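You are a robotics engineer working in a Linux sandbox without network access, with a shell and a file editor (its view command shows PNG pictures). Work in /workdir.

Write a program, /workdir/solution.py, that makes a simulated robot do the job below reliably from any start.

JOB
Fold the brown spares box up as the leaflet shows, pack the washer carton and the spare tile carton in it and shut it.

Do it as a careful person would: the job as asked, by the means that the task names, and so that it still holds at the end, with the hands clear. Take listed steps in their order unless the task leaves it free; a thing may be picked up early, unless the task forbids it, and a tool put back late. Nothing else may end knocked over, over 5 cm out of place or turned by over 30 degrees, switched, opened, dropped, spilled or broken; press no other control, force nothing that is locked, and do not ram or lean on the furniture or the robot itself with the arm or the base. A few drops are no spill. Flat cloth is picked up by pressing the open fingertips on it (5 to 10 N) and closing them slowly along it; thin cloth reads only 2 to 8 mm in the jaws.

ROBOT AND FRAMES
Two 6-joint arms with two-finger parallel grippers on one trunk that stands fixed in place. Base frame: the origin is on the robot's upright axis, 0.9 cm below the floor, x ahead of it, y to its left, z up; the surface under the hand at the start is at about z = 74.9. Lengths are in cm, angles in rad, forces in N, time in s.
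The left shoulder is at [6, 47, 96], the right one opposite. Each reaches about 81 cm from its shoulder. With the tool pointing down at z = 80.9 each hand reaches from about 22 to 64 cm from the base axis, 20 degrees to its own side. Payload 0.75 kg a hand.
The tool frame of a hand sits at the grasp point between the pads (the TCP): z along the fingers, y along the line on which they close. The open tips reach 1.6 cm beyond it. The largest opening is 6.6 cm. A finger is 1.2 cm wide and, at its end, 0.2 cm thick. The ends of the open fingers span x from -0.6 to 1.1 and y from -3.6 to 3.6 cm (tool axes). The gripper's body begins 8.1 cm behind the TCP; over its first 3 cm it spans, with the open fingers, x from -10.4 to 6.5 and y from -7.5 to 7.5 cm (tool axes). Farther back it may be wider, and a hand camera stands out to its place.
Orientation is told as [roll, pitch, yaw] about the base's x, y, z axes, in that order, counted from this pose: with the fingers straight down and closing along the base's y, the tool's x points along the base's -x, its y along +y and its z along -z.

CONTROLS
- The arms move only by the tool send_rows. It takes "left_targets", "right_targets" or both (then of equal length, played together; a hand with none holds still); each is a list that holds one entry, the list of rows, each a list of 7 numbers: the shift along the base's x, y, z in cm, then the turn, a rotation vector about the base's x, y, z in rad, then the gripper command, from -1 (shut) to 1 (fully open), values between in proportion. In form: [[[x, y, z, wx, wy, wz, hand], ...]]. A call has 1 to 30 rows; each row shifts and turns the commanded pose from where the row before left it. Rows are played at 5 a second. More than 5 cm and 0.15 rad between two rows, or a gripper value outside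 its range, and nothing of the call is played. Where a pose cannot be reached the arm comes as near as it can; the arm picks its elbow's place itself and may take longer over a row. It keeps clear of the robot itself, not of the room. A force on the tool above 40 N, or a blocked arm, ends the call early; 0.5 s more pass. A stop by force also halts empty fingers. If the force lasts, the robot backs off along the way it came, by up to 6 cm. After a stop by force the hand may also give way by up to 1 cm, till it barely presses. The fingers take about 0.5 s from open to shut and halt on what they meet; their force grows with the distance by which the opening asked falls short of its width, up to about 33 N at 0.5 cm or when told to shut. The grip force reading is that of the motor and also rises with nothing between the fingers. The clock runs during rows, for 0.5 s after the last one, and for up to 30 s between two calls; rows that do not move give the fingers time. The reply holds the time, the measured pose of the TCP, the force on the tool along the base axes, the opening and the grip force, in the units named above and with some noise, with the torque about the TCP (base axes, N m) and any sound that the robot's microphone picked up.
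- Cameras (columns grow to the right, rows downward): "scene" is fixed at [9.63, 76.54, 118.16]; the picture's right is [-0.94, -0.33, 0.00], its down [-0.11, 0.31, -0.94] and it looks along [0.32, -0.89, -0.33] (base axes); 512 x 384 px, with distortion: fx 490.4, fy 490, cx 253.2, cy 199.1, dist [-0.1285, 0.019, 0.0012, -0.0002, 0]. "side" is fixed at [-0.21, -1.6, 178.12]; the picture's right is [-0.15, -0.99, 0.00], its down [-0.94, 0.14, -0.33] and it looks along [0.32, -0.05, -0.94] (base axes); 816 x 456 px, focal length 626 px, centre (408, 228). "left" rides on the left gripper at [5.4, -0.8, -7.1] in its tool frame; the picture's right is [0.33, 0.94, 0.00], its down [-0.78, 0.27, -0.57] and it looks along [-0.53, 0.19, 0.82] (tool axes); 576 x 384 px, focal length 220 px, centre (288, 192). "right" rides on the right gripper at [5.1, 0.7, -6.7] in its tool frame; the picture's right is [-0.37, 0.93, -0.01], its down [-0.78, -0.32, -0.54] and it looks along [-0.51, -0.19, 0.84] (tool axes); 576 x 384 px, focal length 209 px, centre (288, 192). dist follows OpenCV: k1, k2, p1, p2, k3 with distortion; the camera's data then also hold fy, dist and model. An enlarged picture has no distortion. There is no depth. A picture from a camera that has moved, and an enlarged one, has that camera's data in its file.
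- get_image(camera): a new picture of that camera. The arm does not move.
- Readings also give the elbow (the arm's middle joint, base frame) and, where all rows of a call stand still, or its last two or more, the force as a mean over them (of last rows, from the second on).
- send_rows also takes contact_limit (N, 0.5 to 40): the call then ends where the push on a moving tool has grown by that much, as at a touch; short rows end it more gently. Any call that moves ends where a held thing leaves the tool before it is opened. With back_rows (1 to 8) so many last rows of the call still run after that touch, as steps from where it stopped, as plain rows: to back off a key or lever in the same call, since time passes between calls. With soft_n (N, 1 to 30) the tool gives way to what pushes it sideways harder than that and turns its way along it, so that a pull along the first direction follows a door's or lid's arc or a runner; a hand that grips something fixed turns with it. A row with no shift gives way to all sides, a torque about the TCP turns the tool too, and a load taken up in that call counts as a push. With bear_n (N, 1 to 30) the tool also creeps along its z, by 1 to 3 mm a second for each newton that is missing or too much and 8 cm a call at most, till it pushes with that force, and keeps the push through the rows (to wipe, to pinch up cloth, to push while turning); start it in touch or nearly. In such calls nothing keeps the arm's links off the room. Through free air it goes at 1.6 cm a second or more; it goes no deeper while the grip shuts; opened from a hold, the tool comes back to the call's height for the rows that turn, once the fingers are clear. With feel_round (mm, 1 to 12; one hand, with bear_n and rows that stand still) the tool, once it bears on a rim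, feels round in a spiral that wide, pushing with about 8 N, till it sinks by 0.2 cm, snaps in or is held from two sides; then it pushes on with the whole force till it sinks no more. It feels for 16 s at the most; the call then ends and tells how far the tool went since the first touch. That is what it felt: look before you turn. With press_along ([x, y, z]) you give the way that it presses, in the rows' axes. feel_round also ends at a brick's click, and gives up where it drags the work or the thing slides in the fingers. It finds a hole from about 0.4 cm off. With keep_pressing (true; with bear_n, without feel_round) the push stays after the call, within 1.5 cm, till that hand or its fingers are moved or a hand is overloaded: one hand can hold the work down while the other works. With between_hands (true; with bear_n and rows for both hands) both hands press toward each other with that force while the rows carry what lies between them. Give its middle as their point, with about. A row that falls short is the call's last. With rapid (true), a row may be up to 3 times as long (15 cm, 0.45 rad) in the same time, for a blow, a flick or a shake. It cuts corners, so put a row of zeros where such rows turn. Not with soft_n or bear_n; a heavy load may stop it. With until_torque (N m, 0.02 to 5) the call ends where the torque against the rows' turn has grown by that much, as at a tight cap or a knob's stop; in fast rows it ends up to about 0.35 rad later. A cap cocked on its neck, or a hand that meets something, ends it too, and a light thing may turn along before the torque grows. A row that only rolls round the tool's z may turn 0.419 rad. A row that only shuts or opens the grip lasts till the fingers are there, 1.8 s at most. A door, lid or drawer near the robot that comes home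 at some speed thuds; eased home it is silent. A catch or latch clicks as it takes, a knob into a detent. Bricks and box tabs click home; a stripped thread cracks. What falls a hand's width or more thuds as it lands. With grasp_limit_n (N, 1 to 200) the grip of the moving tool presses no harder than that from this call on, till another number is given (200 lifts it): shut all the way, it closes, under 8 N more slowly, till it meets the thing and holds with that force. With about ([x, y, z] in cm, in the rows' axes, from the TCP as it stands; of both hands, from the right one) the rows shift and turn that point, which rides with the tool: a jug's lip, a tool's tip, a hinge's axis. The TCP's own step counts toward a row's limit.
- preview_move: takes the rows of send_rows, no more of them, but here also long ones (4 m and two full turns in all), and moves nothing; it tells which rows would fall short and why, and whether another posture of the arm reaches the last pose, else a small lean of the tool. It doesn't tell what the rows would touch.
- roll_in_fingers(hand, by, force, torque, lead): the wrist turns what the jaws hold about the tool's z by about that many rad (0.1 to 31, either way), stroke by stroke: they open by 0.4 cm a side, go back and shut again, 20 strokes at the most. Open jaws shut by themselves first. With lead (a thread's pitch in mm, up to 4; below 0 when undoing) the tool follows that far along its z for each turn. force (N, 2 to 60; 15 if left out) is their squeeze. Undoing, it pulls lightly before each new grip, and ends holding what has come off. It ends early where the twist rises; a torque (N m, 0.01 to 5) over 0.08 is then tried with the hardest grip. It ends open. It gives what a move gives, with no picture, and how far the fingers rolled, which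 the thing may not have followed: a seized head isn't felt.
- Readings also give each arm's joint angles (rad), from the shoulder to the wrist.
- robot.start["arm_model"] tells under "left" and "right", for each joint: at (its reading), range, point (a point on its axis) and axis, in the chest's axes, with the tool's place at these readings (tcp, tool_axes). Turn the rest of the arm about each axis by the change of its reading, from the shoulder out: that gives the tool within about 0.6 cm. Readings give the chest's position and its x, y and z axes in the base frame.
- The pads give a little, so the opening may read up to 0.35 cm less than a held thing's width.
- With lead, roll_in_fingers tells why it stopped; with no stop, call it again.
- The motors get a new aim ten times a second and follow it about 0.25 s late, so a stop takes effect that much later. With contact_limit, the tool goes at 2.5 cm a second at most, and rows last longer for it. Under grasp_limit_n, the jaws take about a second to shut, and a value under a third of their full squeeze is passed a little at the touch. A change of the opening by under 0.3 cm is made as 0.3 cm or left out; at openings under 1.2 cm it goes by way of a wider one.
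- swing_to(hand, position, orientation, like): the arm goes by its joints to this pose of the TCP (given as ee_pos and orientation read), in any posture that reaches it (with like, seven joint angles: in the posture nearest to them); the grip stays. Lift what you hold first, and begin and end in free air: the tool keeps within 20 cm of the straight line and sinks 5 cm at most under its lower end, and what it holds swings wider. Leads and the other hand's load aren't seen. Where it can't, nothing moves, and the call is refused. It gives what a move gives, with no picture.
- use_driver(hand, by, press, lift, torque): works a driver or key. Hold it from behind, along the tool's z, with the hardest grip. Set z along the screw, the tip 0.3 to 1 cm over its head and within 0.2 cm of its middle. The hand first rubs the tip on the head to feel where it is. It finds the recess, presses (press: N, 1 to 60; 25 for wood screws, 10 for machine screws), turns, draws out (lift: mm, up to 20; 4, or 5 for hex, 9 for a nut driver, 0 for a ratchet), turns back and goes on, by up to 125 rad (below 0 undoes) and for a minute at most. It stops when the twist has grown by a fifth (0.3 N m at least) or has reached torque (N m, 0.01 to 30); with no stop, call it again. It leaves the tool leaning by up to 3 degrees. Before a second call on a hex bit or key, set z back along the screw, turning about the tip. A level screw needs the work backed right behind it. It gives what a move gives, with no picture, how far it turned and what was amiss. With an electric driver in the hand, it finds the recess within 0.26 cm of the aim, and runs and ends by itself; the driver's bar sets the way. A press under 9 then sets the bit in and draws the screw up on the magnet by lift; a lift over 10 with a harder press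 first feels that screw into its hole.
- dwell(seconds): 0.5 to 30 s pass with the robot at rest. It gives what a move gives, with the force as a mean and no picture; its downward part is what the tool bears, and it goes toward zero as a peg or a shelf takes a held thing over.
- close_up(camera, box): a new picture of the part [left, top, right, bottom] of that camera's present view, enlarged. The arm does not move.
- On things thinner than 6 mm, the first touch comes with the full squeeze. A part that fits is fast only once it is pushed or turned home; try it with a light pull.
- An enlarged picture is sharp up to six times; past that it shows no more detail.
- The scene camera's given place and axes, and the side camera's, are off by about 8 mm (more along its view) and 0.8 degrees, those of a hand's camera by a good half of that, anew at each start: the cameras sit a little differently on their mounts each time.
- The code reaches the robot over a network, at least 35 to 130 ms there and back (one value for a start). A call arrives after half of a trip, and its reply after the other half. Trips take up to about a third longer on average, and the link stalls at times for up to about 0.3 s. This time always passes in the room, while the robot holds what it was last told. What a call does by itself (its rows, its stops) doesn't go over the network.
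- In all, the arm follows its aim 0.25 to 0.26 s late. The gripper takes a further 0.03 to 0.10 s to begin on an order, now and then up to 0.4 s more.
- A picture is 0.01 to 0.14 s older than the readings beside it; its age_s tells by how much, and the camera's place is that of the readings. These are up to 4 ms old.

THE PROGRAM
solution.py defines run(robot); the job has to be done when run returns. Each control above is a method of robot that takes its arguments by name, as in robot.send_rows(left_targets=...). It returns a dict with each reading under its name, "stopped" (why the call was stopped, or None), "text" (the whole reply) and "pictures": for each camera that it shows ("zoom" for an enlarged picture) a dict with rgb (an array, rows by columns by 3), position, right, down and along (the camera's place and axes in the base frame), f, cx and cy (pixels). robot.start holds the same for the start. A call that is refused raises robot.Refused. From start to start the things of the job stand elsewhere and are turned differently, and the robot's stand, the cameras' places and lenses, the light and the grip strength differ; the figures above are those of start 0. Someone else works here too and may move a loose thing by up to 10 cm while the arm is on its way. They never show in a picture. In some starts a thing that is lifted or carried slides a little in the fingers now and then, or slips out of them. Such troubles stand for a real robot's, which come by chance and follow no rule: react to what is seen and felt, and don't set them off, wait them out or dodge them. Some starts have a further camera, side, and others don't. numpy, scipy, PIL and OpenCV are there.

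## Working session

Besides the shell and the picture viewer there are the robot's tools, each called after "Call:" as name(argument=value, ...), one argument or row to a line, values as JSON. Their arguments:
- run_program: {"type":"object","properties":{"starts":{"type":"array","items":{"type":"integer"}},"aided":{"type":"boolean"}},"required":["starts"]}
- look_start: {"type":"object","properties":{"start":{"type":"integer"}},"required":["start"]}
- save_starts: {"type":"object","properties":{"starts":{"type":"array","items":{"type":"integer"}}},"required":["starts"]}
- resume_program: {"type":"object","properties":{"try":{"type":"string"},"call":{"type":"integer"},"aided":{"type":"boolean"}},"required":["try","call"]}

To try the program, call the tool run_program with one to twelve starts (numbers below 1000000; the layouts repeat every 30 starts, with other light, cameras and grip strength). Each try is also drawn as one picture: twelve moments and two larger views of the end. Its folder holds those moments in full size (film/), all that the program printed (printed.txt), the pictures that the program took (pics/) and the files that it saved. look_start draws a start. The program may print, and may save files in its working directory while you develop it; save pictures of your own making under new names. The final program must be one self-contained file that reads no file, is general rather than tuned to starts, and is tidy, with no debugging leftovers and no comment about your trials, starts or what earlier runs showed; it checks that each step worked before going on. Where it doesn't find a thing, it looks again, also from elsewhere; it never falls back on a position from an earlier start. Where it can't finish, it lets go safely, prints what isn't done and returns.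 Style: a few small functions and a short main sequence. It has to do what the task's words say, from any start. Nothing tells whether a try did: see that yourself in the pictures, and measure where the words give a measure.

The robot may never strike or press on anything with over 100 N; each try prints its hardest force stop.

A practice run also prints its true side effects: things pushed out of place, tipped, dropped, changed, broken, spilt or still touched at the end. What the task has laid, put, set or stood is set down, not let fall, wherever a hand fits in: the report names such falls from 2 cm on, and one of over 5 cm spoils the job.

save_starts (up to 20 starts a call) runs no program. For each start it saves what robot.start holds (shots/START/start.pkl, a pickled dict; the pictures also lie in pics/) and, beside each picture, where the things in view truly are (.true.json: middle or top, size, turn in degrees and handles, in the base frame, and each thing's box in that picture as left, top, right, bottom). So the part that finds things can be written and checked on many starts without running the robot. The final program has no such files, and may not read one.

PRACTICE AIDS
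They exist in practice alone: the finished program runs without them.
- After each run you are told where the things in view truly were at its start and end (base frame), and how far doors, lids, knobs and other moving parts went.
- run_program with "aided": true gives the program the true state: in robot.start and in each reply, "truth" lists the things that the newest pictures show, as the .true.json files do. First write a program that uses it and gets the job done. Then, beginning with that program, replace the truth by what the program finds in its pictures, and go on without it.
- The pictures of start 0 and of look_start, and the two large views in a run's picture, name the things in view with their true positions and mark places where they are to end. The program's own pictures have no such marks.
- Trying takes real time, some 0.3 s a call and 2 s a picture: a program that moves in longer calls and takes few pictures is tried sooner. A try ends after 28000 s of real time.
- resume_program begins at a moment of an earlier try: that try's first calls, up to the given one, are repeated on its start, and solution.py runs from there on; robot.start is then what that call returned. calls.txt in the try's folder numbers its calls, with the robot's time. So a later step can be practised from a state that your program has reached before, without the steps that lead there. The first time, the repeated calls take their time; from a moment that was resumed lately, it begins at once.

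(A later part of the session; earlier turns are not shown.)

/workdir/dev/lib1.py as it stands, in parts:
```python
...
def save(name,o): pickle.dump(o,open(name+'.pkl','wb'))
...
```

```bash
cd /workdir && cat dev/s1.py
```

```text
def ang(g,n): return thing(g,n)['now']
def allang(g): return ' '.join(f"{''.join(w[0] for w in t['name'][17:].split()).upper()}={t['now']:.0f}" for t in sorted(g.r['truth'],key=lambda t:t['name']) if 'now' in t and abs(t['now'])>.5)
def st(g,tag,h=None):
    b=thing(g,'brown spares box'); print(g.n,tag,app(inv(g.B),b['centre']) if 'centre' in b else '',b.get('yaw'),b.get('tilt'),allang(g),*((g.r[h+'_opening'],g.r[h+'_gripper_force'],g.B[:3,:3].T@g.r[h+'_ft_force']) if h else ()))
def up(z): return frame(p=[0,0,z])
def stroke(g,h,s,y,th,phi,jaw,G=11,P=20,shut=False,hold=6):
    k='g'+h[0]; th=np.radians(th); xo=7.65+4.5*np.cos(th)+.15*np.sin(th)+(.4 if th<.1 else .7)
    L=lambda a,z=0: up(z)@hinge(np.array([s*(xo-6.45),y,.2]),-s*Y,np.radians(a))@tool([s*(xo-3.3),y,.18 if th<.1 else .25],lean(2.4 if th<.1 else 1,90-90*s),jaw)
    g.move(**{h:L(0,4.5),k:6.6},joint=True); g.move(**{h:L(0,.8+4.5*np.sin(th))}); g.settle(h); g.move(**{h:L(0,.5)},hold=0); g.move(**{h:[L(0),(L(0),-P*Z)]},v=.3)
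    g.move(**{k:4.},grasp_limit_n=G,hold=4); st(g,'pinch',h)
    w=g.r[h+'_opening']; I=[.25,-(w/2+.15)*s*jaw[0],1.6]; piv=app(g.now(h),I); T0=L(0); T0=frame(p=piv-app(T0,I))@T0; print(piv,g.B[:3,:3].T@g.r[h+'_ft_force'])
    L=lambda a,z=0: up(z)@hinge(piv,-s*Y,np.radians(a))@T0
    for b in range(0,phi,12):
        a=min(phi,b+12); g.move(**{h:[(L(c),-P*Z) for c in range(b+2,a+1,2)]}); st(g,a,h)
    g.call('dwell',seconds=hold); st(g,'held',h)
    g.move(**{h:(L(a),-8*Z),k:min(6.6,g.r[h+'_opening']+.4)})
    g.move(**{h:L(a,.4)}); g.move(**{h:L(a,4),k:6.6}); st(g,'off',h)
def take(g,h,s,y,th,jaw):
    k='g'+h[0]; th=np.radians(th); xo=7.65+4.5*np.cos(th)+.15*np.sin(th); ze=4.5*np.sin(th); O=[.25,3.35*s*jaw[0],1.6]
    L=lambda z: tool([s*(xo+.6),y,z],lean(6,90-90*s),jaw,O)
    g.move(**{h:L(5),k:6.6},joint=True); g.move(**{h:L(.6)}); g.settle(h)
    M=lambda x,z,t: tool([s*x,y,z],lean(t,90-90*s),jaw)
    g.move(**{h:M(xo-1.5,.9,6),k:3.4},v=.4); g.move(**{k:0},grasp_limit_n=12,hold=2); st(g,'touch',h)
    hh=ze-.8
    for a in(55,70,90):
        c,sn=np.cos(np.radians(a)),np.sin(np.radians(a)); z=4.5*sn-hh
        g.move(**{h:M(7.65+(4.5*c+z*c/sn)/2,z,6*(a<90))},v=.3); st(g,a,h)
def park(g,name,to):
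    t=thing(g,name); B=g.B; g.B=planar(g,0,0,0); c=np.array([*t['centre'][:2],.5]); a=np.radians((t['yaw']+90)%180-90); y=[-np.sin(a),np.cos(a),0]
    g.move(tool(c+5*Z,-Z,y),joint=True,gl=6.6); g.move(tool(c,-Z,y)); g.move(gl=0,grasp_limit_n=6,hold=5); g.move(tool(c+5*Z,-Z,y))
    g.move(tool([*to,5],-Z,Y),v=3); g.move(tool([*to,.55],-Z,Y)); g.move(gl=6.6); g.move(tool([*to,9],-Z,Y)); g.B=B
AZ={'left':270,'right':90}; SG={'left':-1,'right':1}
def away(h): return tool([0,SG[h]*20,12],lean(20,AZ[h]),-X if h=='right' else X)
def holdpose(h,x,y,z=.3,t=45): return tool([x,y,z+.55*np.sin(np.radians(t))],lean(t,AZ[h]),X*SG[h])
def hold(g,h,x,y,P=16,t=45):
    k='g'+h[0]; H=holdpose(h,x,y,t=t)
    g.move(**{h:up(7)@H,k:0},joint=True,grasp_limit_n=10); g.move(**{h:up(.6)@H},hold=0); g.move(**{h:[H,(H,-P*Z)]},v=.4)
def unhold(g,h): g.move(**{h:[g.plan(h),up(7)@g.plan(h)]})
def sidefold(g,h,s,y,th,top=165):
    k='g'+h[0]; jaw=X*SG[h]; g.arm[h].trim=np.array([0,0,.23])
    rad=lambda a:np.array([s*np.cos(np.radians(a)),0,np.sin(np.radians(a))])
    P=lambda a,r: np.array([s*7.65,y,.15])+r*rad(a)+.15*rad(a-90)
    T=lambda p,F=np.zeros(3),t=0,w=6.6,o=0: (tool(p,rv(s*Y*np.radians(o))@lean(t,AZ[h]),jaw,[.25,(w/2+.05)*s*jaw[0],1.6]),F,w)
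    e=P(th,4.5); zl=max(.1,e[2]-1.8); o=4
    g.move(**{h:T([e[0]+s*.7,y,6],o=o)[0],k:6.6},joint=True); g.move(**{h:T([e[0]+s*.7,y,zl],o=o)})
    g.move(**{h:T([e[0],y,zl],-4*rad(th),o=o)},v=.4); st(g,'push',h)
    for A in(np.linspace(th,45,5)[1:],(55,65,75,85)):
        g.move(**{h:[T(P(a,4.5)-[0,0,min(1.8,e[2]-zl+(a-th)/60)],-rad(a)*np.interp(a,[30,70],[4,0])+rad(a+90)*1.55*np.radians(a),o=o) for a in A]},v=.5); st(g,'up',h); print(app(g.now(h),TIP)-app(g.plan(h),TIP))
    for A in((100,110,120,130),np.linspace(140,top,4)):
        g.move(**{h:[T(P(a,3.),rad(a+90)*2.2*np.radians(a),20*(a-90)/(top-90)) for a in A]},v=.5); st(g,'over',h); print(app(g.now(h),TIP)-app(g.plan(h),TIP))
    g.snap('over'); g.call('dwell',seconds=10); g.move(**{h:up(6)@frame(p=[s*2,0,0])@g.plan(h)},v=.7); st(g,'rest',h)
def home(g,*hs):
    for h in hs: g.arm[h].trim=np.array([0,0,.23])
    g.move(**{h:up(8)@holdpose(h,0,SG[h]*13,t=30) for h in hs},joint=True)
def ear(g,h,s,top=160):
    f=SG[h]; k='g'+h[0]; jaw=X*f; r=4.1-.25*f; O=[.25,1.6*s*f,1.6]
    rad=lambda a:np.array([-s*np.sin(np.radians(a)),f*np.cos(np.radians(a)),0])
    def T(a,o=0,F=0):
        n=rad(a-90); l=.3*n*[s*n[0]<0,1,0]+[0,.05*f,0]
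        return tool(np.array([s*7.8,f*6.33,1.])+r*rad(a)+(o+.15+.1*abs(n[0])+.55*abs(n[1]))*n+[0,0,.6*abs(n[1])],-Z-l,jaw,O),-F*n
    g.move(**{h:up(4.5)@T(0,1.6)[0],k:3},joint=True,grasp_limit_n=200); g.move(**{h:T(0,1.6)})
    for A in((0,15,30,45),(60,75,90),np.linspace(105,top,5)):
        g.move(**{h:[T(a,0,a/60) for a in A]},v=.7); A[0]>90 and st(g,'ear',h)
    g.call('dwell',seconds=10); g.move(**{h:[T(a) for a in(120,100)]+[T(85),up(4.5)@T(85)[0]]},v=.8); st(g,'rest',h)
def gripside(g,h,s,y,t=35,P=14):
    G=tool([s*7.65,y,1.6],lean(t,AZ[h]),X*SG[h]); k='g'+h[0]
    g.move(**{h:frame(p=[s*.5,0,5])@G,k:4},joint=True); g.move(**{h:frame(p=[s*.5,0,0])@G}); g.move(**{h:G,k:0},grasp_limit_n=18,hold=4); st(g,'grip',h); return G
def front(g):
    G=gripside(g,'right',1,.5)
    def T(y,z,t,w=0,F=(0,0)): return tool([0,y,z],lean(t,270),Y*JY,[.25,JY*w/2,1.6]),np.array([0,*F]),w
    JY=-1; tilt=lambda a:hinge(np.array([0,6.65,0]),-X,np.radians(a))@G
    g.move(T(-18,7,42)[0],joint=True,gl=0,grasp_limit_n=200); g.move(right=[tilt(9),tilt(18)]); st(g,'tilt')
    g.move([T(-17.5,2,42),T(-13.5,1.2,42)]); g.snap('in',('scene',)); g.move(right=[tilt(9),G,(G,-14*Z)],v=.5); st(g,'down')
    g.move([T(-10,2.5,42,0,(1,1)),T(-7,3.5,42,0,(3,0))],v=.6); st(g,'up'); g.snap('up',('scene',),size=14); g.mark('up')
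def roll(g):
    JY=-1
    def T(y,z,t,w=0,F=(0,0)): return tool([0,y,z],lean(t,270),Y*JY,[.25,JY*w/2,1.6]),np.array([0,*F]),w
    def s2(t): st(g,t,'left'); print(app(g.now('left'),[.25,JY*g.r['left_opening']/2,1.6]))
    g.move([T(-6.8,8.3,40,4.8,(2,0))],v=.6)
    g.move([T(-4.4,7.7,35,4.8,(3,-1)),T(-2.9,6,30,4.8,(2,-3)),T(-2.6,4.85,22,4.6,(1,-4))],v=.5); s2('flat')
    for w in(T(-2.9,3.1,10,4,(0,-3)),T(-2.9,1.5,0,4,(0,-2)),T(-2.9,.45,0,4,(-1,-1))): g.move(w,v=.4); s2('roll')
    g.mark('pre')
    g.move(T(-5.2,.45,0,1.6),v=.3); s2('close')
    g.move(T(-5.8,.45,0,1)[0],gl=0,hold=3); s2('shut')
    g.move((g.now('left'),-15*Z),hold=3); s2('press')
    g.move(g.now('left'))
    g.move(gl=4); g.move(up(6)@g.plan('left')); st(g,'free'); g.snap('end',size=14)
def LID(b): return hinge(np.array([0,6.65,.15]),X,np.radians(b))
FG=tool([0,-6.3,1.3],-Z,-Y)
def gripfront(g):
    g.move(up(5)@FG,joint=True,gl=4,grasp_limit_n=200); g.move(FG); g.move(gl=0,hold=3); st(g,'front','left')
def letgo(g,h,w=3):
    T=g.now(h); g.move(**{h:T}); g.move(**{'g'+h[0]:w},hold=2); g.move(**{h:up(6)@T})
def TILT(a): return up(a/50)@hinge(np.array([0,-6.8,0]),X,np.radians(a))
def back(g):
    t=26; g.move([TILT(t/2)@FG,TILT(t)@FG]); st(g,'tilt')
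    for s in(1,-1):
        H=g.now('left')@inv(FG)@LID(-3); print(diff(H,TILT(t)),app(H,[0,20,0]))
        G=lambda y,a=0:H@hinge(np.array([s*7.25,0,.15]),-s*Y,np.radians(a))@tool([s*9.7,y,.15],-Y,Z)
        g.move(right=G(29),joint=True,gr=6.6); g.move(right=G(19.3)); g.move(gr=0,hold=2); st(g,'wing','right')
        g.move(right=[G(19.3,a) for a in(20,40,60,80,80,80,40)]); g.move(gr=2,hold=2); g.move(right=G(29,40)); st(g,'rest')
    G=lambda y:tool([0,y,.15],-Y,Z)
    g.move(right=H@G(29),joint=True,gr=6.6); g.move(right=H@G(20.5)); g.move(gr=0,hold=2); st(g,'lid','right')
    A=np.linspace(0,1,10)[1:]
    g.move([(TILT(t*max(0,1-2*a)-3*a)@FG,-8*Z*(a>.55)) for a in A],[TILT(t*max(0,1-2*a))@LID(88*a)@G(20.5) for a in A]); st(g,'up','right'); g.mark('i')
def flap(g):
    G=lambda y,b,a=0:LID(b)@hinge(np.array([0,23.5,.15]),X,np.radians(a))@tool([0,y,.15],-Y,Z)
    g.move([(FG,-8*Z)],[G(20.5,b) for b in(75,60,45)]); g.move(gr=1.3,hold=2); g.move(right=G(24.7,45)); g.move(gr=0,hold=2); st(g,'flap','right')
    g.move(right=[(G(24.7,b,a),2*Y) for b,a in((40,20),(30,40),(20,60),(10,80),(0,100))],v=.7); st(g,'down','right')
def wingfold(g,s,y=17,th=25,top=172,hold=10):
    h='right'; jaw=X; W=3.65
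    rad=lambda a:np.array([s*np.cos(np.radians(a)),0,np.sin(np.radians(a))])
    P=lambda a,r: np.array([s*7.25,y,.15])+r*rad(a)+.15*rad(a-90)
    T=lambda p,F=np.zeros(3),t=25,w=5,o=0: (tool(p,rv(s*Y*np.radians(o))@lean(t,90),jaw,[.25,(w/2+.05)*s,1.6]),F,w)
    e=P(th,W); zl=.5; o=6
    g.move(right=T([e[0]+s*.9,y,6],o=o)[0],gr=5,joint=True); g.move(right=T([e[0]+s*.9,y,zl],o=o))
    g.move(right=[T([e[0],y,zl],-4*rad(th),o=o)]+[T(P(a,W)-[0,0,1.2],-rad(a)*np.interp(a,[30,70],[4,0])+rad(a+90)*1.55*np.radians(a),o=o) for a in range(35,90,10)],v=.5); st(g,'up',h)
    g.move(right=[T(P(a,2.7),rad(a+90)*1.8*np.radians(a)) for a in np.linspace(100,top,7)],v=.5); st(g,'over',h); print(app(g.now(h),[.25,-2.5*s,1.6]))
    g.call('dwell',seconds=hold); g.move(right=[T(P(a,2.9)) for a in(150,120,100)]+[T(P(90,6.5))],v=.7); st(g,'rest',h)
def pack(g,c,s):
    B=g.B; g.B=planar(g,0,0,0); c=np.array([*c,.5])
    g.move(tool(c+6*Z,-Z,Y),joint=True,gl=6.6); g.move(tool(c,-Z,Y)); g.move(gl=0,grasp_limit_n=6,hold=5); g.move(tool(c+8*Z,-Z,Y)); w=g.r['left_opening']; g.B=B
    T=lambda z:tool([s*2.9,.7,z],-Z,-X)
    g.move(T(8),v=2.5); g.move(T(.85),v=1); g.move(gl=w+.6,grasp_limit_n=200,hold=2); g.move(T(8)); st(g,'packed','left')
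def U(y,z,t,w=0,F=(0,0)): return tool([0,y,z],lean(t,90),-Y,[.25,w/2+.1,1.6]),np.array([0,*F]),w
def liftlid(g):
    g.move(right=U(27,10,42)[0],joint=True,gr=0); gripfront(g); g.move(TILT(14)@FG); g.move(right=[U(24,6,42),U(19.5,4.8,42)]); g.move(FG,U(15.5,4.8,48),v=.5); st(g,'under'); g.snap('under',('scene',),at=(0,8,6))
    letgo(g,'left'); H=holdpose('left',0,-6,4.85,45); g.move(up(3)@H,joint=True,gl=3.5); g.move([H,(H,-12*Z)],v=.7); st(g,'held')
def shut(g):
    def T(a,l,t,w,F=0,b=90):
        L=LID(b)@hinge(np.array([0,11.15,.15]),X,np.radians(l)); return U(*app(L,[0,11.15+a,0])[1:],t,w,F*L[1:3,2])
    def C(e,F=(0,0)):
        e=np.radians(e); d=np.array([-np.cos(e),np.sin(e)]); o=np.array([6.65+.15*d[1],4.8])-[6.8,3.2]; a=-o@d+np.sqrt((o@d)**2-o@o+6.7**2); p=o+a*d
        return U(*(p+[6.8,3.2]),np.degrees(np.arctan2(p[1],-p[0])),6.6,F)
    def L(y,z,F=(0,0)): return tool([0,y,z],lean(40,270),-X,[-.3,0,1.6]),np.array([0,*F])
    def P(e,th,F=0,o=0,r=2.4):
        H=LID(90)@hinge(np.array([0,11.15,.15]),X,np.radians(90-e))@hinge(np.array([0,23.5,.15]),X,np.radians(th)); return L(*app(H,[0,23.5+r,-o])[1:],F*H[1:3,2])
    def s(t): st(g,t); print(app(g.now('left'),[-.3,0,1.6]),*app(g.now('right'),[[.25,3.4,1.6],[.25,-3.3,1.6]])); g.snap(t,('scene',),at=(0,3,6),size=14)
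    g.move(right=[T(4,5,52,3,1,75),T(3,30,50,6.6,2),T(4.5,55,45,6.6,1.5)],v=.6); s('a')
    g.move([g.plan('left'),L(-10.5,7)]); g.move(L(-9.5,10.5),C(23,(-.5,-2))); s('b')
    g.move([P(23,58,0,1.5),P(23,58),P(23,75,3),P(23,93,5)],[C(23,(-.5,-2))]*2+[C(23,(-2.5,-1)),C(23,(-4.5,-1))],v=.4); s('c')
    g.move(L(-5.9,5.5,(4,-1)),C(14,(-4,-3)),v=.4); s('d')
    g.move(L(-5.6,5.5,(5,-1)),C(12,(-5,-5)),v=.4); s('e'); g.mark('o')
    g.move(L(-6.2,5.5,(0,-1)),C(5,(-1,-8)),v=.4); s('f')
    g.move(L(-10,8)); g.move(right=C(-1,(0,-10)),hold=3); s('g'); g.mark('p'); g.move(right=up(8)@g.plan('right'),v=.5); s('free'); g.call('dwell',seconds=30); s('later')
def pinchfold(g,h,at,out,L,th,top,sg,P=22,tmax=28,hold=3,name=None):
    k='g'+h[0]; at=np.array(at,float); rad=lambda a:np.exp(1j*np.radians(a))
    edge=lambda a:(L-.15j)*rad(a)
    I=max(edge(th).real+.55-6.6,-L-.8)+.15j
    def T(t,w,F=P,z=0):
        j=out*np.cos(t)+Z*np.sin(t)
        return tool(at+out*(I.real-.2)+(.15+z)*Z,out*np.sin(t)-Z*np.cos(t),sg*j,[.25,-sg*(w/2+.2),1.6]),-F*Z,w
    b=(edge(th)-I).imag; tm=np.radians(tmax); r=abs(I.real)*np.sin(tm); W=[]
    if I.real>-L: top=min(top,130)
    for a in np.linspace(th,top,int((top-th)/8)+2):
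        if a<90+tmax:
            d=edge(a)-I; t=min(tm,max(np.angle(d)-np.arcsin(min(1,b/abs(d))),tm*(a-th)/(90+tmax-th))); w=(d*np.exp(-1j*t)).real
        else: d=(r-.15j)*rad(a)-I; t,w=np.angle(d),abs(d)
        W.append((a,t,w))
    g.move(**{h:T(0,6.6,0,6)[0],k:6.6},joint=True,grasp_limit_n=200); g.move(**{h:[T(0,6.6,0,.6)]},hold=0); g.move(**{h:[T(0,6.6,0),T(0,6.6)]},v=.4); st(g,'down',h)
    for i in range(0,len(W),4):
        g.move(**{h:[T(t,w) for a,t,w in W[i:i+4]]},v=.15); a,t,w=W[i:i+4][-1]; n=g.now(h)
        print(f' a={a:.0f} is {ang(g,name):.0f} t={np.degrees(t):.0f}/{np.degrees(np.arcsin(n[:3,2]@out)):.0f} w={w:.2f}/{g.r[h+"_opening"]} G={g.r[h+"_gripper_force"]}',app(n,TIP)-app(g.plan(h),TIP),g.B[:3,:3].T@g.r[h+'_ft_force'])
    g.call('dwell',seconds=hold)
    g.move(**{h:[T(t,w) for a,t,w in W[::-2] if a>100]+[T(tm*.8,min(6.6,2.5-I.real)),T(tm*.8,min(6.6,2.5-I.real),0),T(0,6.6,0,6)]},v=.7); st(g,'rest',h)
def V(y,z,F=(0,0),t=58,w=2.75): return tool([0,y,z],lean(t,270),-Y,[.25,w/2,1.6]),np.array([0,*F]),w
def liftlid(g):
    g.move(right=U(27,10,42)[0],joint=True,gr=0); gripfront(g); g.move(TILT(14)@FG); g.move(right=[U(24,6,42),U(19.5,4.8,42)]); g.move(FG,U(15.5,4.8,48),v=.5); st(g,'under')
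    letgo(g,'left'); g.B=truebox(g); H=holdpose('left',0,-5.9,4.85,45); g.move(up(3)@H,joint=True,gl=3.5); g.move([H,(H,-12*Z)],v=.7); st(g,'held')
def shut(g):
    def T(a,l,t,w,F=0,b=90):
        L=LID(b)@hinge(np.array([0,11.15,.15]),X,np.radians(l)); return U(*app(L,[0,11.15+a,0])[1:],t,w,F*L[1:3,2])
    def C(e,F=(0,0)):
        e=np.radians(e); d=np.array([-np.cos(e),np.sin(e)]); o=np.array([6.65+.15*d[1],4.8])-[6.9,3.2]; a=-o@d+np.sqrt((o@d)**2-o@o+6.7**2); p=o+a*d
        return U(*(p+[6.9,3.2]),np.degrees(np.arctan2(p[1],-p[0])),6.6,F)
    def s(t): st(g,t); print(app(g.now('left'),[.25,1.22,1.6]),g.r['left_opening'],*app(g.now('right'),[[.25,3.4,1.6],[.25,-3.3,1.6]])); g.snap(t,('scene',),at=(0,3,6),size=14)
    g.move(right=[T(4,5,52,3,1,75),T(3,30,50,6.6,2),T(4.5,55,45,6.6,1.5),C(32,(-1,-2))],v=.6); s('a')
    g.move([V(-7.1,2.8),V(-11,5)]); g.move(V(-10,6.8),C(22,(-.5,-2))); s('b'); g.mark('o')
    g.move([V(-8.6,5.6),V(-7.6,4.5,(3,0)),V(-6.8,4.2,(8,0))],[C(22,(-.5,-2)),C(22,(-3,-1)),C(22,(-8,0))],v=.4,hold=2); s('c')
    g.move(V(-6.8,2.5,(7,-4)),C(14,(-7,-1)),v=.4); s('d')
    g.move(V(-6.8,2.5,(2,-2)),C(9,(-2,-4)),v=.4); s('e')
    g.move([V(-8.5,3.2),V(-10,5)],C(7,(0,-4)),v=.5); s('f')
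    g.move(right=C(-1,(0,-10)),hold=3); s('g'); g.mark('p'); g.move(right=[g.now('right'),up(8)@g.now('right')],v=.5); s('free'); g.call('dwell',seconds=30); s('later')
def shut(g):
    def T(a,l,t,w,F=0,b=90):
        L=LID(b)@hinge(np.array([0,11.15,.15]),X,np.radians(l)); return U(*app(L,[0,11.15+a,0])[1:],t,w,F*L[1:3,2])
    def C(e,F=(0,0),a=5.3):
        e=np.radians(e); p=np.array([6.65-a*np.cos(e)+.15*np.sin(e),4.8+a*np.sin(e)]); d=p-[6.8,3.2]
        return U(*p,np.degrees(np.arctan2(d[1],-d[0])),np.hypot(*d)-.1,F)
    def P(e,th,F=(0,0),o=0,r=2.8):
        H=LID(90)@hinge(np.array([0,11.15,.15]),X,np.radians(90-e))@hinge(np.array([0,23.5,.15]),X,np.radians(th)); return V(*(app(H,[0,23.5+r,-o])[1:]-[1.5,2.12]),F)
    def s(t): st(g,t); print(app(g.now('left'),[.25,1.22,1.6]),app(g.plan('left'),[.25,1.22,1.6]),g.r['left_opening'],*app(g.now('right'),[[.25,g.r['right_opening']/2+.1,1.6],[.25,-g.r['right_opening']/2,1.6]]),g.r['left_ft_force'],g.r['right_ft_force']); g.snap(t,('scene',),at=(0,3,6),size=14)
    g.B=truebox(g)
    H=g.plan('left'); g.move([(H,-12*Z+f*Y) for f in(1,2,3,2,0)],[T(4,5,52,3,1,75),T(4,28,52,6.5,2),C(43,(-3,-1)),C(28,(-2,-2)),C(28,(0,-3))],v=.6); s('a')
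    H=g.now('left'); g.move([H,frame(p=[0,-1,1.5])@H,frame(p=[0,-7,2.5])@H],v=.7); g.move(V(-12,7)[0],gl=2.45); g.B=truebox(g); e=180-ang(g,'back wall')-ang(g,' lid'); th=ang(g,'lid flap'); s('b'); g.snap('l',('left',)); g.mark('o')
    g.move([P(e,th,o=1.2),P(e,th),P(21,th+6,(0,-1))],v=.5); s('b2')
    gap=app(g.now('right'),[.25,-g.r['right_opening']/2,1.6])[1]-6.9; print('gap',gap); g.B=g.B@frame(p=[0,gap,0]); R=g.plan('right')
    g.move([P(21,75,(2,-1)),P(20,92,(4,-.5)),V(-6.8,3.75,(8,0))],[(R,-2*Y-Z),(R,-4*Y-Z),(R,-8*Y-Z)],v=.4,hold=2); s('c')
    g.move(V(-6.8,2.3,(7,-4)),v=.4); s('d')
    g.move(V(-6.8,2.3,(2,-6)),C(9,(-2,-3)),v=.4); s('e')
    g.move([g.now('left'),V(-8.5,3.4),V(-10,5)],v=.5); s('f')
    g.move(right=C(-1,(0,-10)),hold=3); s('g'); g.mark('p'); g.move(right=[g.now('right'),frame(p=[0,1,8])@g.now('right')],v=.5); s('free'); g.call('dwell',seconds=30); s('later')
```

```bash
cd /workdir && sed -n 75,138p dev/rig.py && for e in e12 e13 e14 e15 e16 e17 e18 e19; do echo "#### $e"; cat dev/$e.py; done; cat dev/m.py
```

```text
                E={h:s.posture(h,W[h][k+1][0],Q[h][-1][0]) for h in W}; n=int(max(np.abs(E[h]-Q[h][-1][0])@[2,2,1.5,1,1,1] for h in W)/.12)+2
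                for h in W: Q[h]+=[(q,W[h][k+1][2],np.zeros(3)) for q in np.linspace(Q[h][-1][0],E[h],n+1)[1:]]
                continue
            n=int(max(max(np.linalg.norm(d[:3])/v,np.linalg.norm(d[3:])/.09,np.linalg.norm(f)/5) for d,f in[(diff(W[h][k+1][0],W[h][k][0]),W[h][k+1][1]-W[h][k][1]) for h in W]))+1
            for h in W:
                (A,Fa,ga),(B,Fb,gb)=W[h][k:k+2]
                for a in np.arange(1,n+1)/n:
                    q,e=s.arm[h].solve(s.B@blend(A,B,a),Q[h][-1][0])
                    if e>.05 or np.abs(q-Q[h][-1][0]).max()>.5: print('IK',h,round(e,2),q)
                    Q[h].append((q,ga+(gb-ga)*a,Fa+(Fb-Fa)*a))
        s.send({h:Q[h][1:]+[Q[h][-1]]*hold for h in Q},**kw)
        if joint:
            for h in W:
                a=s.arm[h]; e=diff(s.B@s.now(h),s.B@s.plan(h))
                if np.linalg.norm(e[:3])>.4: print('resync',h,e); a.aim=frame(rv(e[3:]*(np.linalg.norm(e[3:])>.025))@a.aim[:3,:3],a.aim[:3,3]+e[:3])
    def posture(s,h,T,q0):
        a=s.arm[h]; best=None
        for q4 in(0,-1.5,1.5):
            for q6 in(-2,0,2):
                q,e=a.solve(s.B@T,np.array([.9,.4,1.8,q4,.8,q6])); c=e*100+np.abs(q-q0).sum()*.01+10*(q[4]<0)
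                if best is None or c<best[0]: best=(c,q,e)
        if best[2]>.05: print('NO POSTURE',h,best)
        return best[1]
    def settle(s,*hands,tol=.1):
        for i in range(3):
            E={h:s.B[:3,:3]@(app(s.plan(h),TIP)-app(s.now(h),TIP)) for h in hands}; E={h:e for h,e in E.items() if np.linalg.norm(e)>tol}
            if not E: return
            for h,e in E.items(): s.arm[h].trim=s.arm[h].trim+e*.8
            s.move(**{h:s.plan(h) for h in E},hold=0)
    def rep(s,tag,*names,hands=HANDS):
        tr={t['name'][17:]:t for t in s.r['truth'] if t['name'].startswith('brown')}; b=tr.get('')
        o=f"{s.n} {tag} t={s.r['time']}"
        if b: o+=f" box{app(inv(s.B),b['centre'])} {b['yaw']} {b['tilt']}"
        o+=' '+' '.join(f"{''.join(w[0] for w in n.split()).upper()}={tr[n]['now'] if n in tr else '?'}" for n in names)
        for h in hands: o+=f" | {h[0]} {app(s.now(h),TIP)} e{app(s.now(h),TIP)-app(s.plan(h),TIP)}"
        print(o)
    def snap(s,name,cams=('scene','side'),at=(0,3,3),size=22):
        ims=[]
        for cam in cams:
            if cam in HANDS: im=s.call('get_image',camera=cam)['pictures'][cam]['rgb']
            else:
                c=s.cams[cam]; d=app(s.B,at)-c['position']; z=d@c['along']; u=c['cx']+c['f']*(d@c['right'])/z; v=c['cy']+c['f']*(d@c['down'])/z; w=size*c['f']/z
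                im=s.call('close_up',camera=cam,box=[u-w,v-w*.75,u+w,v+w*.75])['pictures']['zoom']['rgb']
                if cam=='side': im=im[:,104:712]
            ims.append(cv2.resize(im,(512,384),interpolation=cv2.INTER_AREA))
        Image.fromarray(np.hstack(ims)).save(f'snap_{s.n:03d}_{name}.png')
    def mark(s,name): save('ck_'+name,s.__getstate__()|{'arm':{h:a.__dict__ for h,a in s.arm.items()}}); print('CK',name,s.n)
def begin(robot,start=25,ck=None):
    g=Rig.__new__(Rig)
    if ck:
        g.__dict__=pickle.load(open('/workdir/runs/'+ck+'.pkl','rb')); g.robot=robot
        for h in HANDS: a=Arm.__new__(Arm); a.__dict__=g.arm[h]; g.arm[h]=a
        return g
    g=Rig(robot); cal=pickle.load(open('/workdir/dev/cal.pkl','rb')); g.B=truepose(robot.start['truth']); g.B[2,3]-=.15
    g.cams={k:{a:b for a,b in v.items() if a!='rgb'} for k,v in robot.start['pictures'].items()}
    for h in HANDS:
        a=g.arm[h]; x=cal[start,h][0]; a.x=x[:15].copy(); a.x[3:9]+=x[15]*a.sag(np.array([.9,.6,1.4,0,1.1,0]))
    return g
X,Y,Z=np.eye(3)
X,Y,Z=np.eye(3)
def thing(g,n): return ([t for t in g.r['truth'] if t['name'].endswith(n)]+[{'now':np.nan}])[0]
def truebox(g):
    b=thing(g,'brown spares box'); return frame(rv([0,0,np.radians(b['yaw'])]),[*b['centre'][:2],g.B[2,3]])
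def planar(g,x,y,yaw): return frame(rv([0,0,np.radians(yaw)]),[x,y,g.B[2,3]])
#### e12
def run(robot):
    g=begin(robot,25)
    park(g,'washer carton',(30,30)); park(g,'tile carton',(41,30))
    stroke(g,'right',1,0,0,24,-X,G=10); g.B=truebox(g)
    stroke(g,'right',1,0,ang(g,'right side'),36,-X,G=5); g.B=truebox(g)
    take(g,'right',1,0,ang(g,'right side'),-X); g.snap('a'); g.mark('held')
#### e13
def run(robot):
    g=begin(robot,ck='032_start25/ck_held'); g.B=truebox(g); A=g.B.copy(); G=g.plan('right'); C=planar(g,35,2,-180)
    g.move(right=[inv(A)@blend(A,C,a)@G for a in np.linspace(0,1,12)[1:]],v=.8); g.B=C; st(g,'carried','right')
    g.move(right=up(-.4)@G); g.move(gr=4); g.move(right=up(5)@G); st(g,'down'); g.move(right=up(8)@holdpose('right',0,14),joint=True); g.B=truebox(g)
    stroke(g,'left',-1,-3,0,24,-X,G=10); g.B=truebox(g)
    stroke(g,'left',-1,-3,ang(g,'left side'),44,-X,G=5); g.B=truebox(g); g.mark('c')
    hold(g,'right',0,4.5); sidefold(g,'left',-1,-4,ang(g,'left side')); unhold(g,'right'); g.mark('d')
    g.move(right=up(8)@holdpose('right',0,14),joint=True); g.B=truebox(g)
    hold(g,'left',0,-4.5); sidefold(g,'right',1,4,ang(g,'right side'),175); unhold(g,'left'); g.mark('e')
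#### e14
def run(robot):
    g=begin(robot,ck='043_start25/ck_up'); g.B=truebox(g); roll(g); g.mark('g')
#### e15
def run(robot):
    g=begin(robot,ck='044_start25/ck_g'); g.B=truebox(g)
    T=lambda z,y=-6.15: tool([0,y,z],lean(10,270),-X)
    g.move(T(8),joint=True,gl=3); g.move(T(5.3))
    for P in(6,12,18,26):
        g.move((T(4.85),-P*Z),hold=3); st(g,P,'left'); print(app(g.now('left'),TIP)); print([k for k in g.r if 'left' not in k and 'right' not in k])
    print(g.r['text'][-400:])
    g.snap('p',size=12); g.move(T(8)); st(g,'free'); g.mark('h')
    print([t for t in g.r['truth'] if 'lid' in t['name'] or 'inner' in t['name']][:2])
#### e16
def run(robot):
    g=begin(robot,ck='045_start25/ck_h'); g.B=truebox(g); home(g,'left')
    letgo(g,'right'); g.move(right=tool([5,30,22],lean(20,90),-Y),joint=True); st(g,'free'); g.B=truebox(g)
    gripfront(g); g.B=planar(g,35.5,4,180); g.move(up(.2)@FG); back(g); flap(g)
    letgo(g,'left'); hold(g,"left",0,9.3,P=22,t=42); st(g,'hold')
    g.move(right=frame(p=[0,3,2])@g.plan('right')); g.move(right=up(5)@g.plan('right')); st(g,'flap'); g.B=truebox(g); g.mark('k')
    wingfold(g,1); wingfold(g,-1,hold=20); g.mark('l'); g.move(right=tool([5,30,22],lean(20,90),X),joint=True); unhold(g,'left'); home(g,'left'); st(g,'end'); g.mark('m'); g.snap('end',at=(0,12,4))
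#### e17
def run(robot):
    g=begin(robot,ck='051_start25/ck_i'); flap(g)
    letgo(g,'left'); hold(g,'left',0,9.3,P=22,t=42); letgo(g,'right',5); st(g,'flap'); g.B=truebox(g)
    wingfold(g,1,hold=1); wingfold(g,-1,hold=3); g.move(right=tool([5,30,22],lean(20,90),X),joint=True); unhold(g,'left'); home(g,'left'); g.B=truebox(g)
    pack(g,(40.8,30.2),-1); pack(g,(29.8,30.1),1); g.B=truebox(g); g.mark('n')
    liftlid(g); g.mark('n2'); shut(g)
#### e18
def run(robot):
    g=begin(robot,ck='051_start25/ck_i'); flap(g)
    letgo(g,'right',5); letgo(g,'left'); home(g,'left'); st(g,'flap')
    for s,n in((1,'right lid wing'),(-1,'left lid wing')):
        for i in range(2):
            g.B=truebox(g); pinchfold(g,'right',[s*7.25,18,.15],s*X,3.65,ang(g,n),165,s,name=n)
    g.move(right=tool([5,30,22],lean(20,90),X),joint=True); g.B=truebox(g); g.mark('m')
    pack(g,(40.8,30.2),-1); pack(g,(29.8,30.1),1); g.B=truebox(g); g.mark('n')
    if min(ang(g,'right lid wing'),ang(g,'left lid wing'))>85: liftlid(g); g.mark('n2'); shut(g)
#### e19
def run(robot):
    g=begin(robot,ck='058_start25/ck_o')
    def C(e,F=(0,0),a=5.3):
        e=np.radians(e); p=np.array([6.65-a*np.cos(e)+.15*np.sin(e),4.8+a*np.sin(e)]); d=p-[6.8,3.2]
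        return U(*p,np.degrees(np.arctan2(d[1],-d[0])),np.hypot(*d)-.1,F)
    def P(e,th,F=(0,0),o=0,r=2.9):
        H=LID(90)@hinge(np.array([0,11.15,.15]),X,np.radians(90-e))@hinge(np.array([0,23.5,.15]),X,np.radians(th)); return V(*(app(H,[0,23.5+r,-o])[1:]-[1.56,2.5]),F)
    def s(t):
        b,l,f=ang(g,'back wall'),ang(g,' lid'),ang(g,'lid flap'); H=truebox(g)@LID(b)@hinge(np.array([0,11.15,.15]),X,np.radians(l))@hinge(np.array([0,23.5,.15]),X,np.radians(f))
        print(t,b,l,f,'tip on flap',app(inv(H)@g.B@g.now('left'),[.25,-g.r['left_opening']/2-.2,1.6])-[0,23.5,0],'err',app(g.now('left'),TIP)-app(g.plan('left'),TIP),app(inv(g.B),truebox(g)[:3,3]),g.r['left_ft_force'])
    def r(t): print(t,*app(g.now('right'),[[.25,g.r['right_opening']/2+.1,1.6],[.25,-g.r['right_opening']/2,1.6]]),g.r['right_ft_force'])
    E=lambda:180-ang(g,'back wall')-ang(g,' lid'); c=22
    for i in range(4):
        g.move(right=C(c,(0,-1.5)),v=.3); s('low'); r('')
        if abs(E()-21)<1: break
        c+=21-E()
    e=E(); th=ang(g,'lid flap'); g.B=truebox(g)
    g.move([P(e,th,o=1.2),P(e,th)],v=.5); s('land'); R=g.plan('right')
    for t,f in((70,1),(86,2),(94,2.5),(102,3)):
        g.move(P(e,t,(f,-.7)),(R,-f*Y-1.5*Z),v=.3); s(t)
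    g.move(V(-6.8,3.5,(6,0)),(R,-6*Y-1.5*Z),v=.3); s('c'); r(''); g.snap('c',('left','scene'),at=(0,-4,6),size=8)
    for z,e in((3.1,16),(2.8,13),(2.5,10)): g.move(V(-6.8,z,(5,-1)),C(e,(-5,-2)),v=.3); s(z); r('')
    g.snap('d',('left','scene'),at=(0,-4,6),size=8); g.mark('q')
    g.move(V(-6.8,2.7),C(8,(0,-2)),v=.3); s('relax'); g.move(V(-9,4.3)); s('off'); g.move(V(-13,7))
    g.move(right=C(-1,(0,-10)),hold=3); s('g'); r(''); g.mark('p'); g.move(right=[g.now('right'),frame(p=[0,1,8])@g.now('right')],v=.5); s('free'); g.snap('free',('left','scene'),at=(0,-4,6),size=12); g.call('dwell',seconds=30); s('later')
import glob,sys,numpy as np,cv2
from PIL import Image
run=sorted(glob.glob('/workdir/runs/*'))[-1] if len(sys.argv)<2 or sys.argv[1]=='-' else glob.glob('/workdir/runs/'+sys.argv[1]+'*')[0]
fs=sorted(glob.glob(run+'/snap_*.png')); T=[]
if len(sys.argv)>2: fs=eval('fs['+sys.argv[2]+']')
for f in fs:
    im=np.array(Image.open(f))
    for i in range(0,im.shape[1],512):
        t=im[:,i:i+512].copy(); cv2.putText(t,f.split('snap_')[1][:-4],(4,18),0,.6,(255,255,0),2); T.append(t)
c=4 if len(T)>6 else 3 if len(T)!=4 else 2
while len(T)%c: T.append(T[0]*0)
im=Image.fromarray(np.vstack([np.hstack(T[i:i+c]) for i in range(0,len(T),c)]))
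if c==4: im=im.resize((im.size[0]*3//4,im.size[1]*3//4),Image.LANCZOS)
im.save('/workdir/v/a.png'); print(run,len(fs))
```

```bash
cd /workdir && for r in 039 040 041 042 043; do ls runs/${r}_*/ | head -20 | tr '\n' ' '; echo; f=$(ls runs/${r}_*/solution.py 2>/dev/null); [ -n "$f" ] && sed -n '/^def run/,$p' $f; done; grep -n "def truepose" -A8 dev/rig.py; grep -n "def balls" -A14 dev/rig.py
```

```text
calls.txt ck_f.pkl film film.png pics printed.txt snap_141_ear.png snap_148_ear.png snap_160_ear.png snap_167_ear.png snap_173_a.png solution.py 
def run(robot):
    g=begin(robot,ck='038_start25/ck_e'); home(g,*HANDS); g.B=truebox(g)
    hold(g,'left',0,-3,12); ear(g,'right',1); ear(g,'right',-1,175); unhold(g,'left'); home(g,*HANDS)
    hold(g,'right',0,2,12); ear(g,'left',1); ear(g,'left',-1,175); unhold(g,'right'); home(g,*HANDS); g.snap('a'); g.mark('f')
calls.txt ck_e2.pkl ck_f.pkl film film.png pics printed.txt snap_151_ear.png snap_159_ear.png snap_172_ear.png snap_180_ear.png snap_186_a.png solution.py 
def run(robot):
    g=begin(robot,ck='038_start25/ck_e'); home(g,*HANDS); g.B=truebox(g)
    G=tool([7.9,0,1.5],-Z,X); g.move(right=up(5)@G,joint=True,gr=4); g.move(right=G); g.move(gr=0,grasp_limit_n=12,hold=3); st(g,'grip','right')
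    g.B=planar(g,36,1,-180); g.move(right=up(.2)@G,v=.5); g.move(right=G,gr=4); g.move(right=up(5)@G); home(g,'right'); st(g,'moved'); g.B=truebox(g); g.mark('e2')
    hold(g,'left',0,-9,16); ear(g,'right',1); ear(g,'right',-1); unhold(g,'left'); home(g,*HANDS); g.B=truebox(g)
    hold(g,'right',0,10,16); ear(g,'left',1); ear(g,'left',-1); unhold(g,'right'); home(g,*HANDS); g.snap('a'); g.mark('f')
calls.txt ck_g.pkl ck_up.pkl film film.png pics printed.txt snap_193_in.png snap_196_up.png snap_200_flat.png snap_205_pre.png snap_210_end.png solution.py 
def run(robot):
    g=begin(robot,ck='040_start25/ck_f'); g.B=truebox(g); front(g); g.mark('g')
calls.txt ck_g.pkl film film.png pics printed.txt snap_200_flat.png snap_205_pre.png snap_214_end.png solution.py 
def run(robot):
    g=begin(robot,ck='041_start25/ck_up'); g.B=truebox(g); roll(g); g.mark('g')
calls.txt ck_f.pkl ck_g.pkl ck_pre.pkl ck_up.pkl film film.png pics printed.txt snap_187_in.png snap_190_up.png snap_194_flat.png snap_206_end.png solution.py 
def run(robot):
    g=begin(robot,ck='040_start25/ck_e2')
    hold(g,'left',0,-9,16); ear(g,'right',1,138); ear(g,'right',-1,143); unhold(g,'left'); home(g,*HANDS); g.B=truebox(g)
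    hold(g,'right',0,10,16); ear(g,'left',1,135); ear(g,'left',-1,138); unhold(g,'right'); home(g,*HANDS); g.mark('f')
    g.B=truebox(g); front(g); roll(g); click(g); g.mark('g')
23:def balls(a,q,grip):
24-    w=(grip+1)*1.65; S=[(x,y,-9.6,1.7) for x,y in((0,6.2),(0,-6.2),(1.5,3.5),(-1.5,3.5),(1.5,-3.5),(-1.5,-3.5),(2.2,0),(-2.2,0))]
25-    S+=[(5.4,0,-7.4,1.4),(-8,0,-11.8,3),(-4,0,-14,2),(0,0,-13,3),(0,0,-17,3),(0,0,-20,3.5)]
26-    S+=[(.25+k*.12*b,sg*(w+.1+.135*b),1.6-b,.4+.12*b) for b in(.3,1.5,3,4.5,6,7.5) for sg in(1,-1) for k in(1,-1)]
27-    S=np.array(S); T,_,P,_=a.chain(q); F=np.linspace(P[3],P[4],4)
28-    return np.r_[np.c_[app(a.true(q),S[:,:3]),S[:,3]],np.c_[F,[3]*4]]
29-class Rig:
30-    def __init__(s,robot):
31-        s.robot=robot; s.r=robot.start; s.arm={h:Arm(s.r,h) for h in HANDS}; s.n=0; s.B=np.eye(4); s.log=[]
32-    def __getstate__(s): return {k:v for k,v in s.__dict__.items() if k!='robot'}
33-    def call(s,name,**kw):
34-        r=getattr(s.robot,name)(**kw); s.n+=1
35-        if 'time' in r:
36-            s.r=r
37-            for k in r:
```

```bash
cd /workdir && cat > dev/show.py <<'E'
import pickle,sys,numpy as np,cv2
from PIL import Image
def montage(ims,cols=4,w=480,path='/workdir/v/a.png'):
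    h=w*2//3; T=[cv2.resize(i if i.ndim==3 else np.dstack([i]*3),(w,h),interpolation=cv2.INTER_AREA) for i in ims]
    while len(T)%cols: T.append(T[0]*0)
    Image.fromarray(np.vstack([np.hstack(T[i:i+cols]) for i in range(0,len(T),cols)])).save(path)
E
python3 -c "
exec(open('dev/show.py').read())
S,V=pickle.load(open('runs/062_start0/views.pkl','rb'))
print(len(V),S['pictures'].keys(),{k:v for k,v in V[0][2].items() if k!='rgb'},{k:v for k,v in S['pictures']['scene'].items() if k!='rgb'})
montage([v[2]['rgb'] for v in V]+[S['pictures']['scene']['rgb']],5,384)
"
```

```text
18 dict_keys(['scene', 'right', 'left', 'side']) {'position': array([ 36.64, -14.84, 100.7 ]), 'right': array([ 0.9831, -0.1819,  0.0229]), 'down': array([-0.1641, -0.8168,  0.553 ]), 'along': array([-0.0818, -0.5474, -0.8329]), 'f': 209.4, 'cx': 288.0, 'cy': 192.0, 'age_s': 0.038} {'position': array([  9.63,  76.54, 118.16]), 'right': array([-0.9424, -0.3344,  0.    ]), 'down': array([-0.1094,  0.3082, -0.945 ]), 'along': array([ 0.316 , -0.8906, -0.327 ]), 'f': 490.4, 'cx': 253.2, 'cy': 199.1, 'fy': 490.0, 'dist': array([-0.1285,  0.019 ,  0.0012, -0.0002,  0.    ]), 'model': 'radial', 'age_s': 0.119}
```

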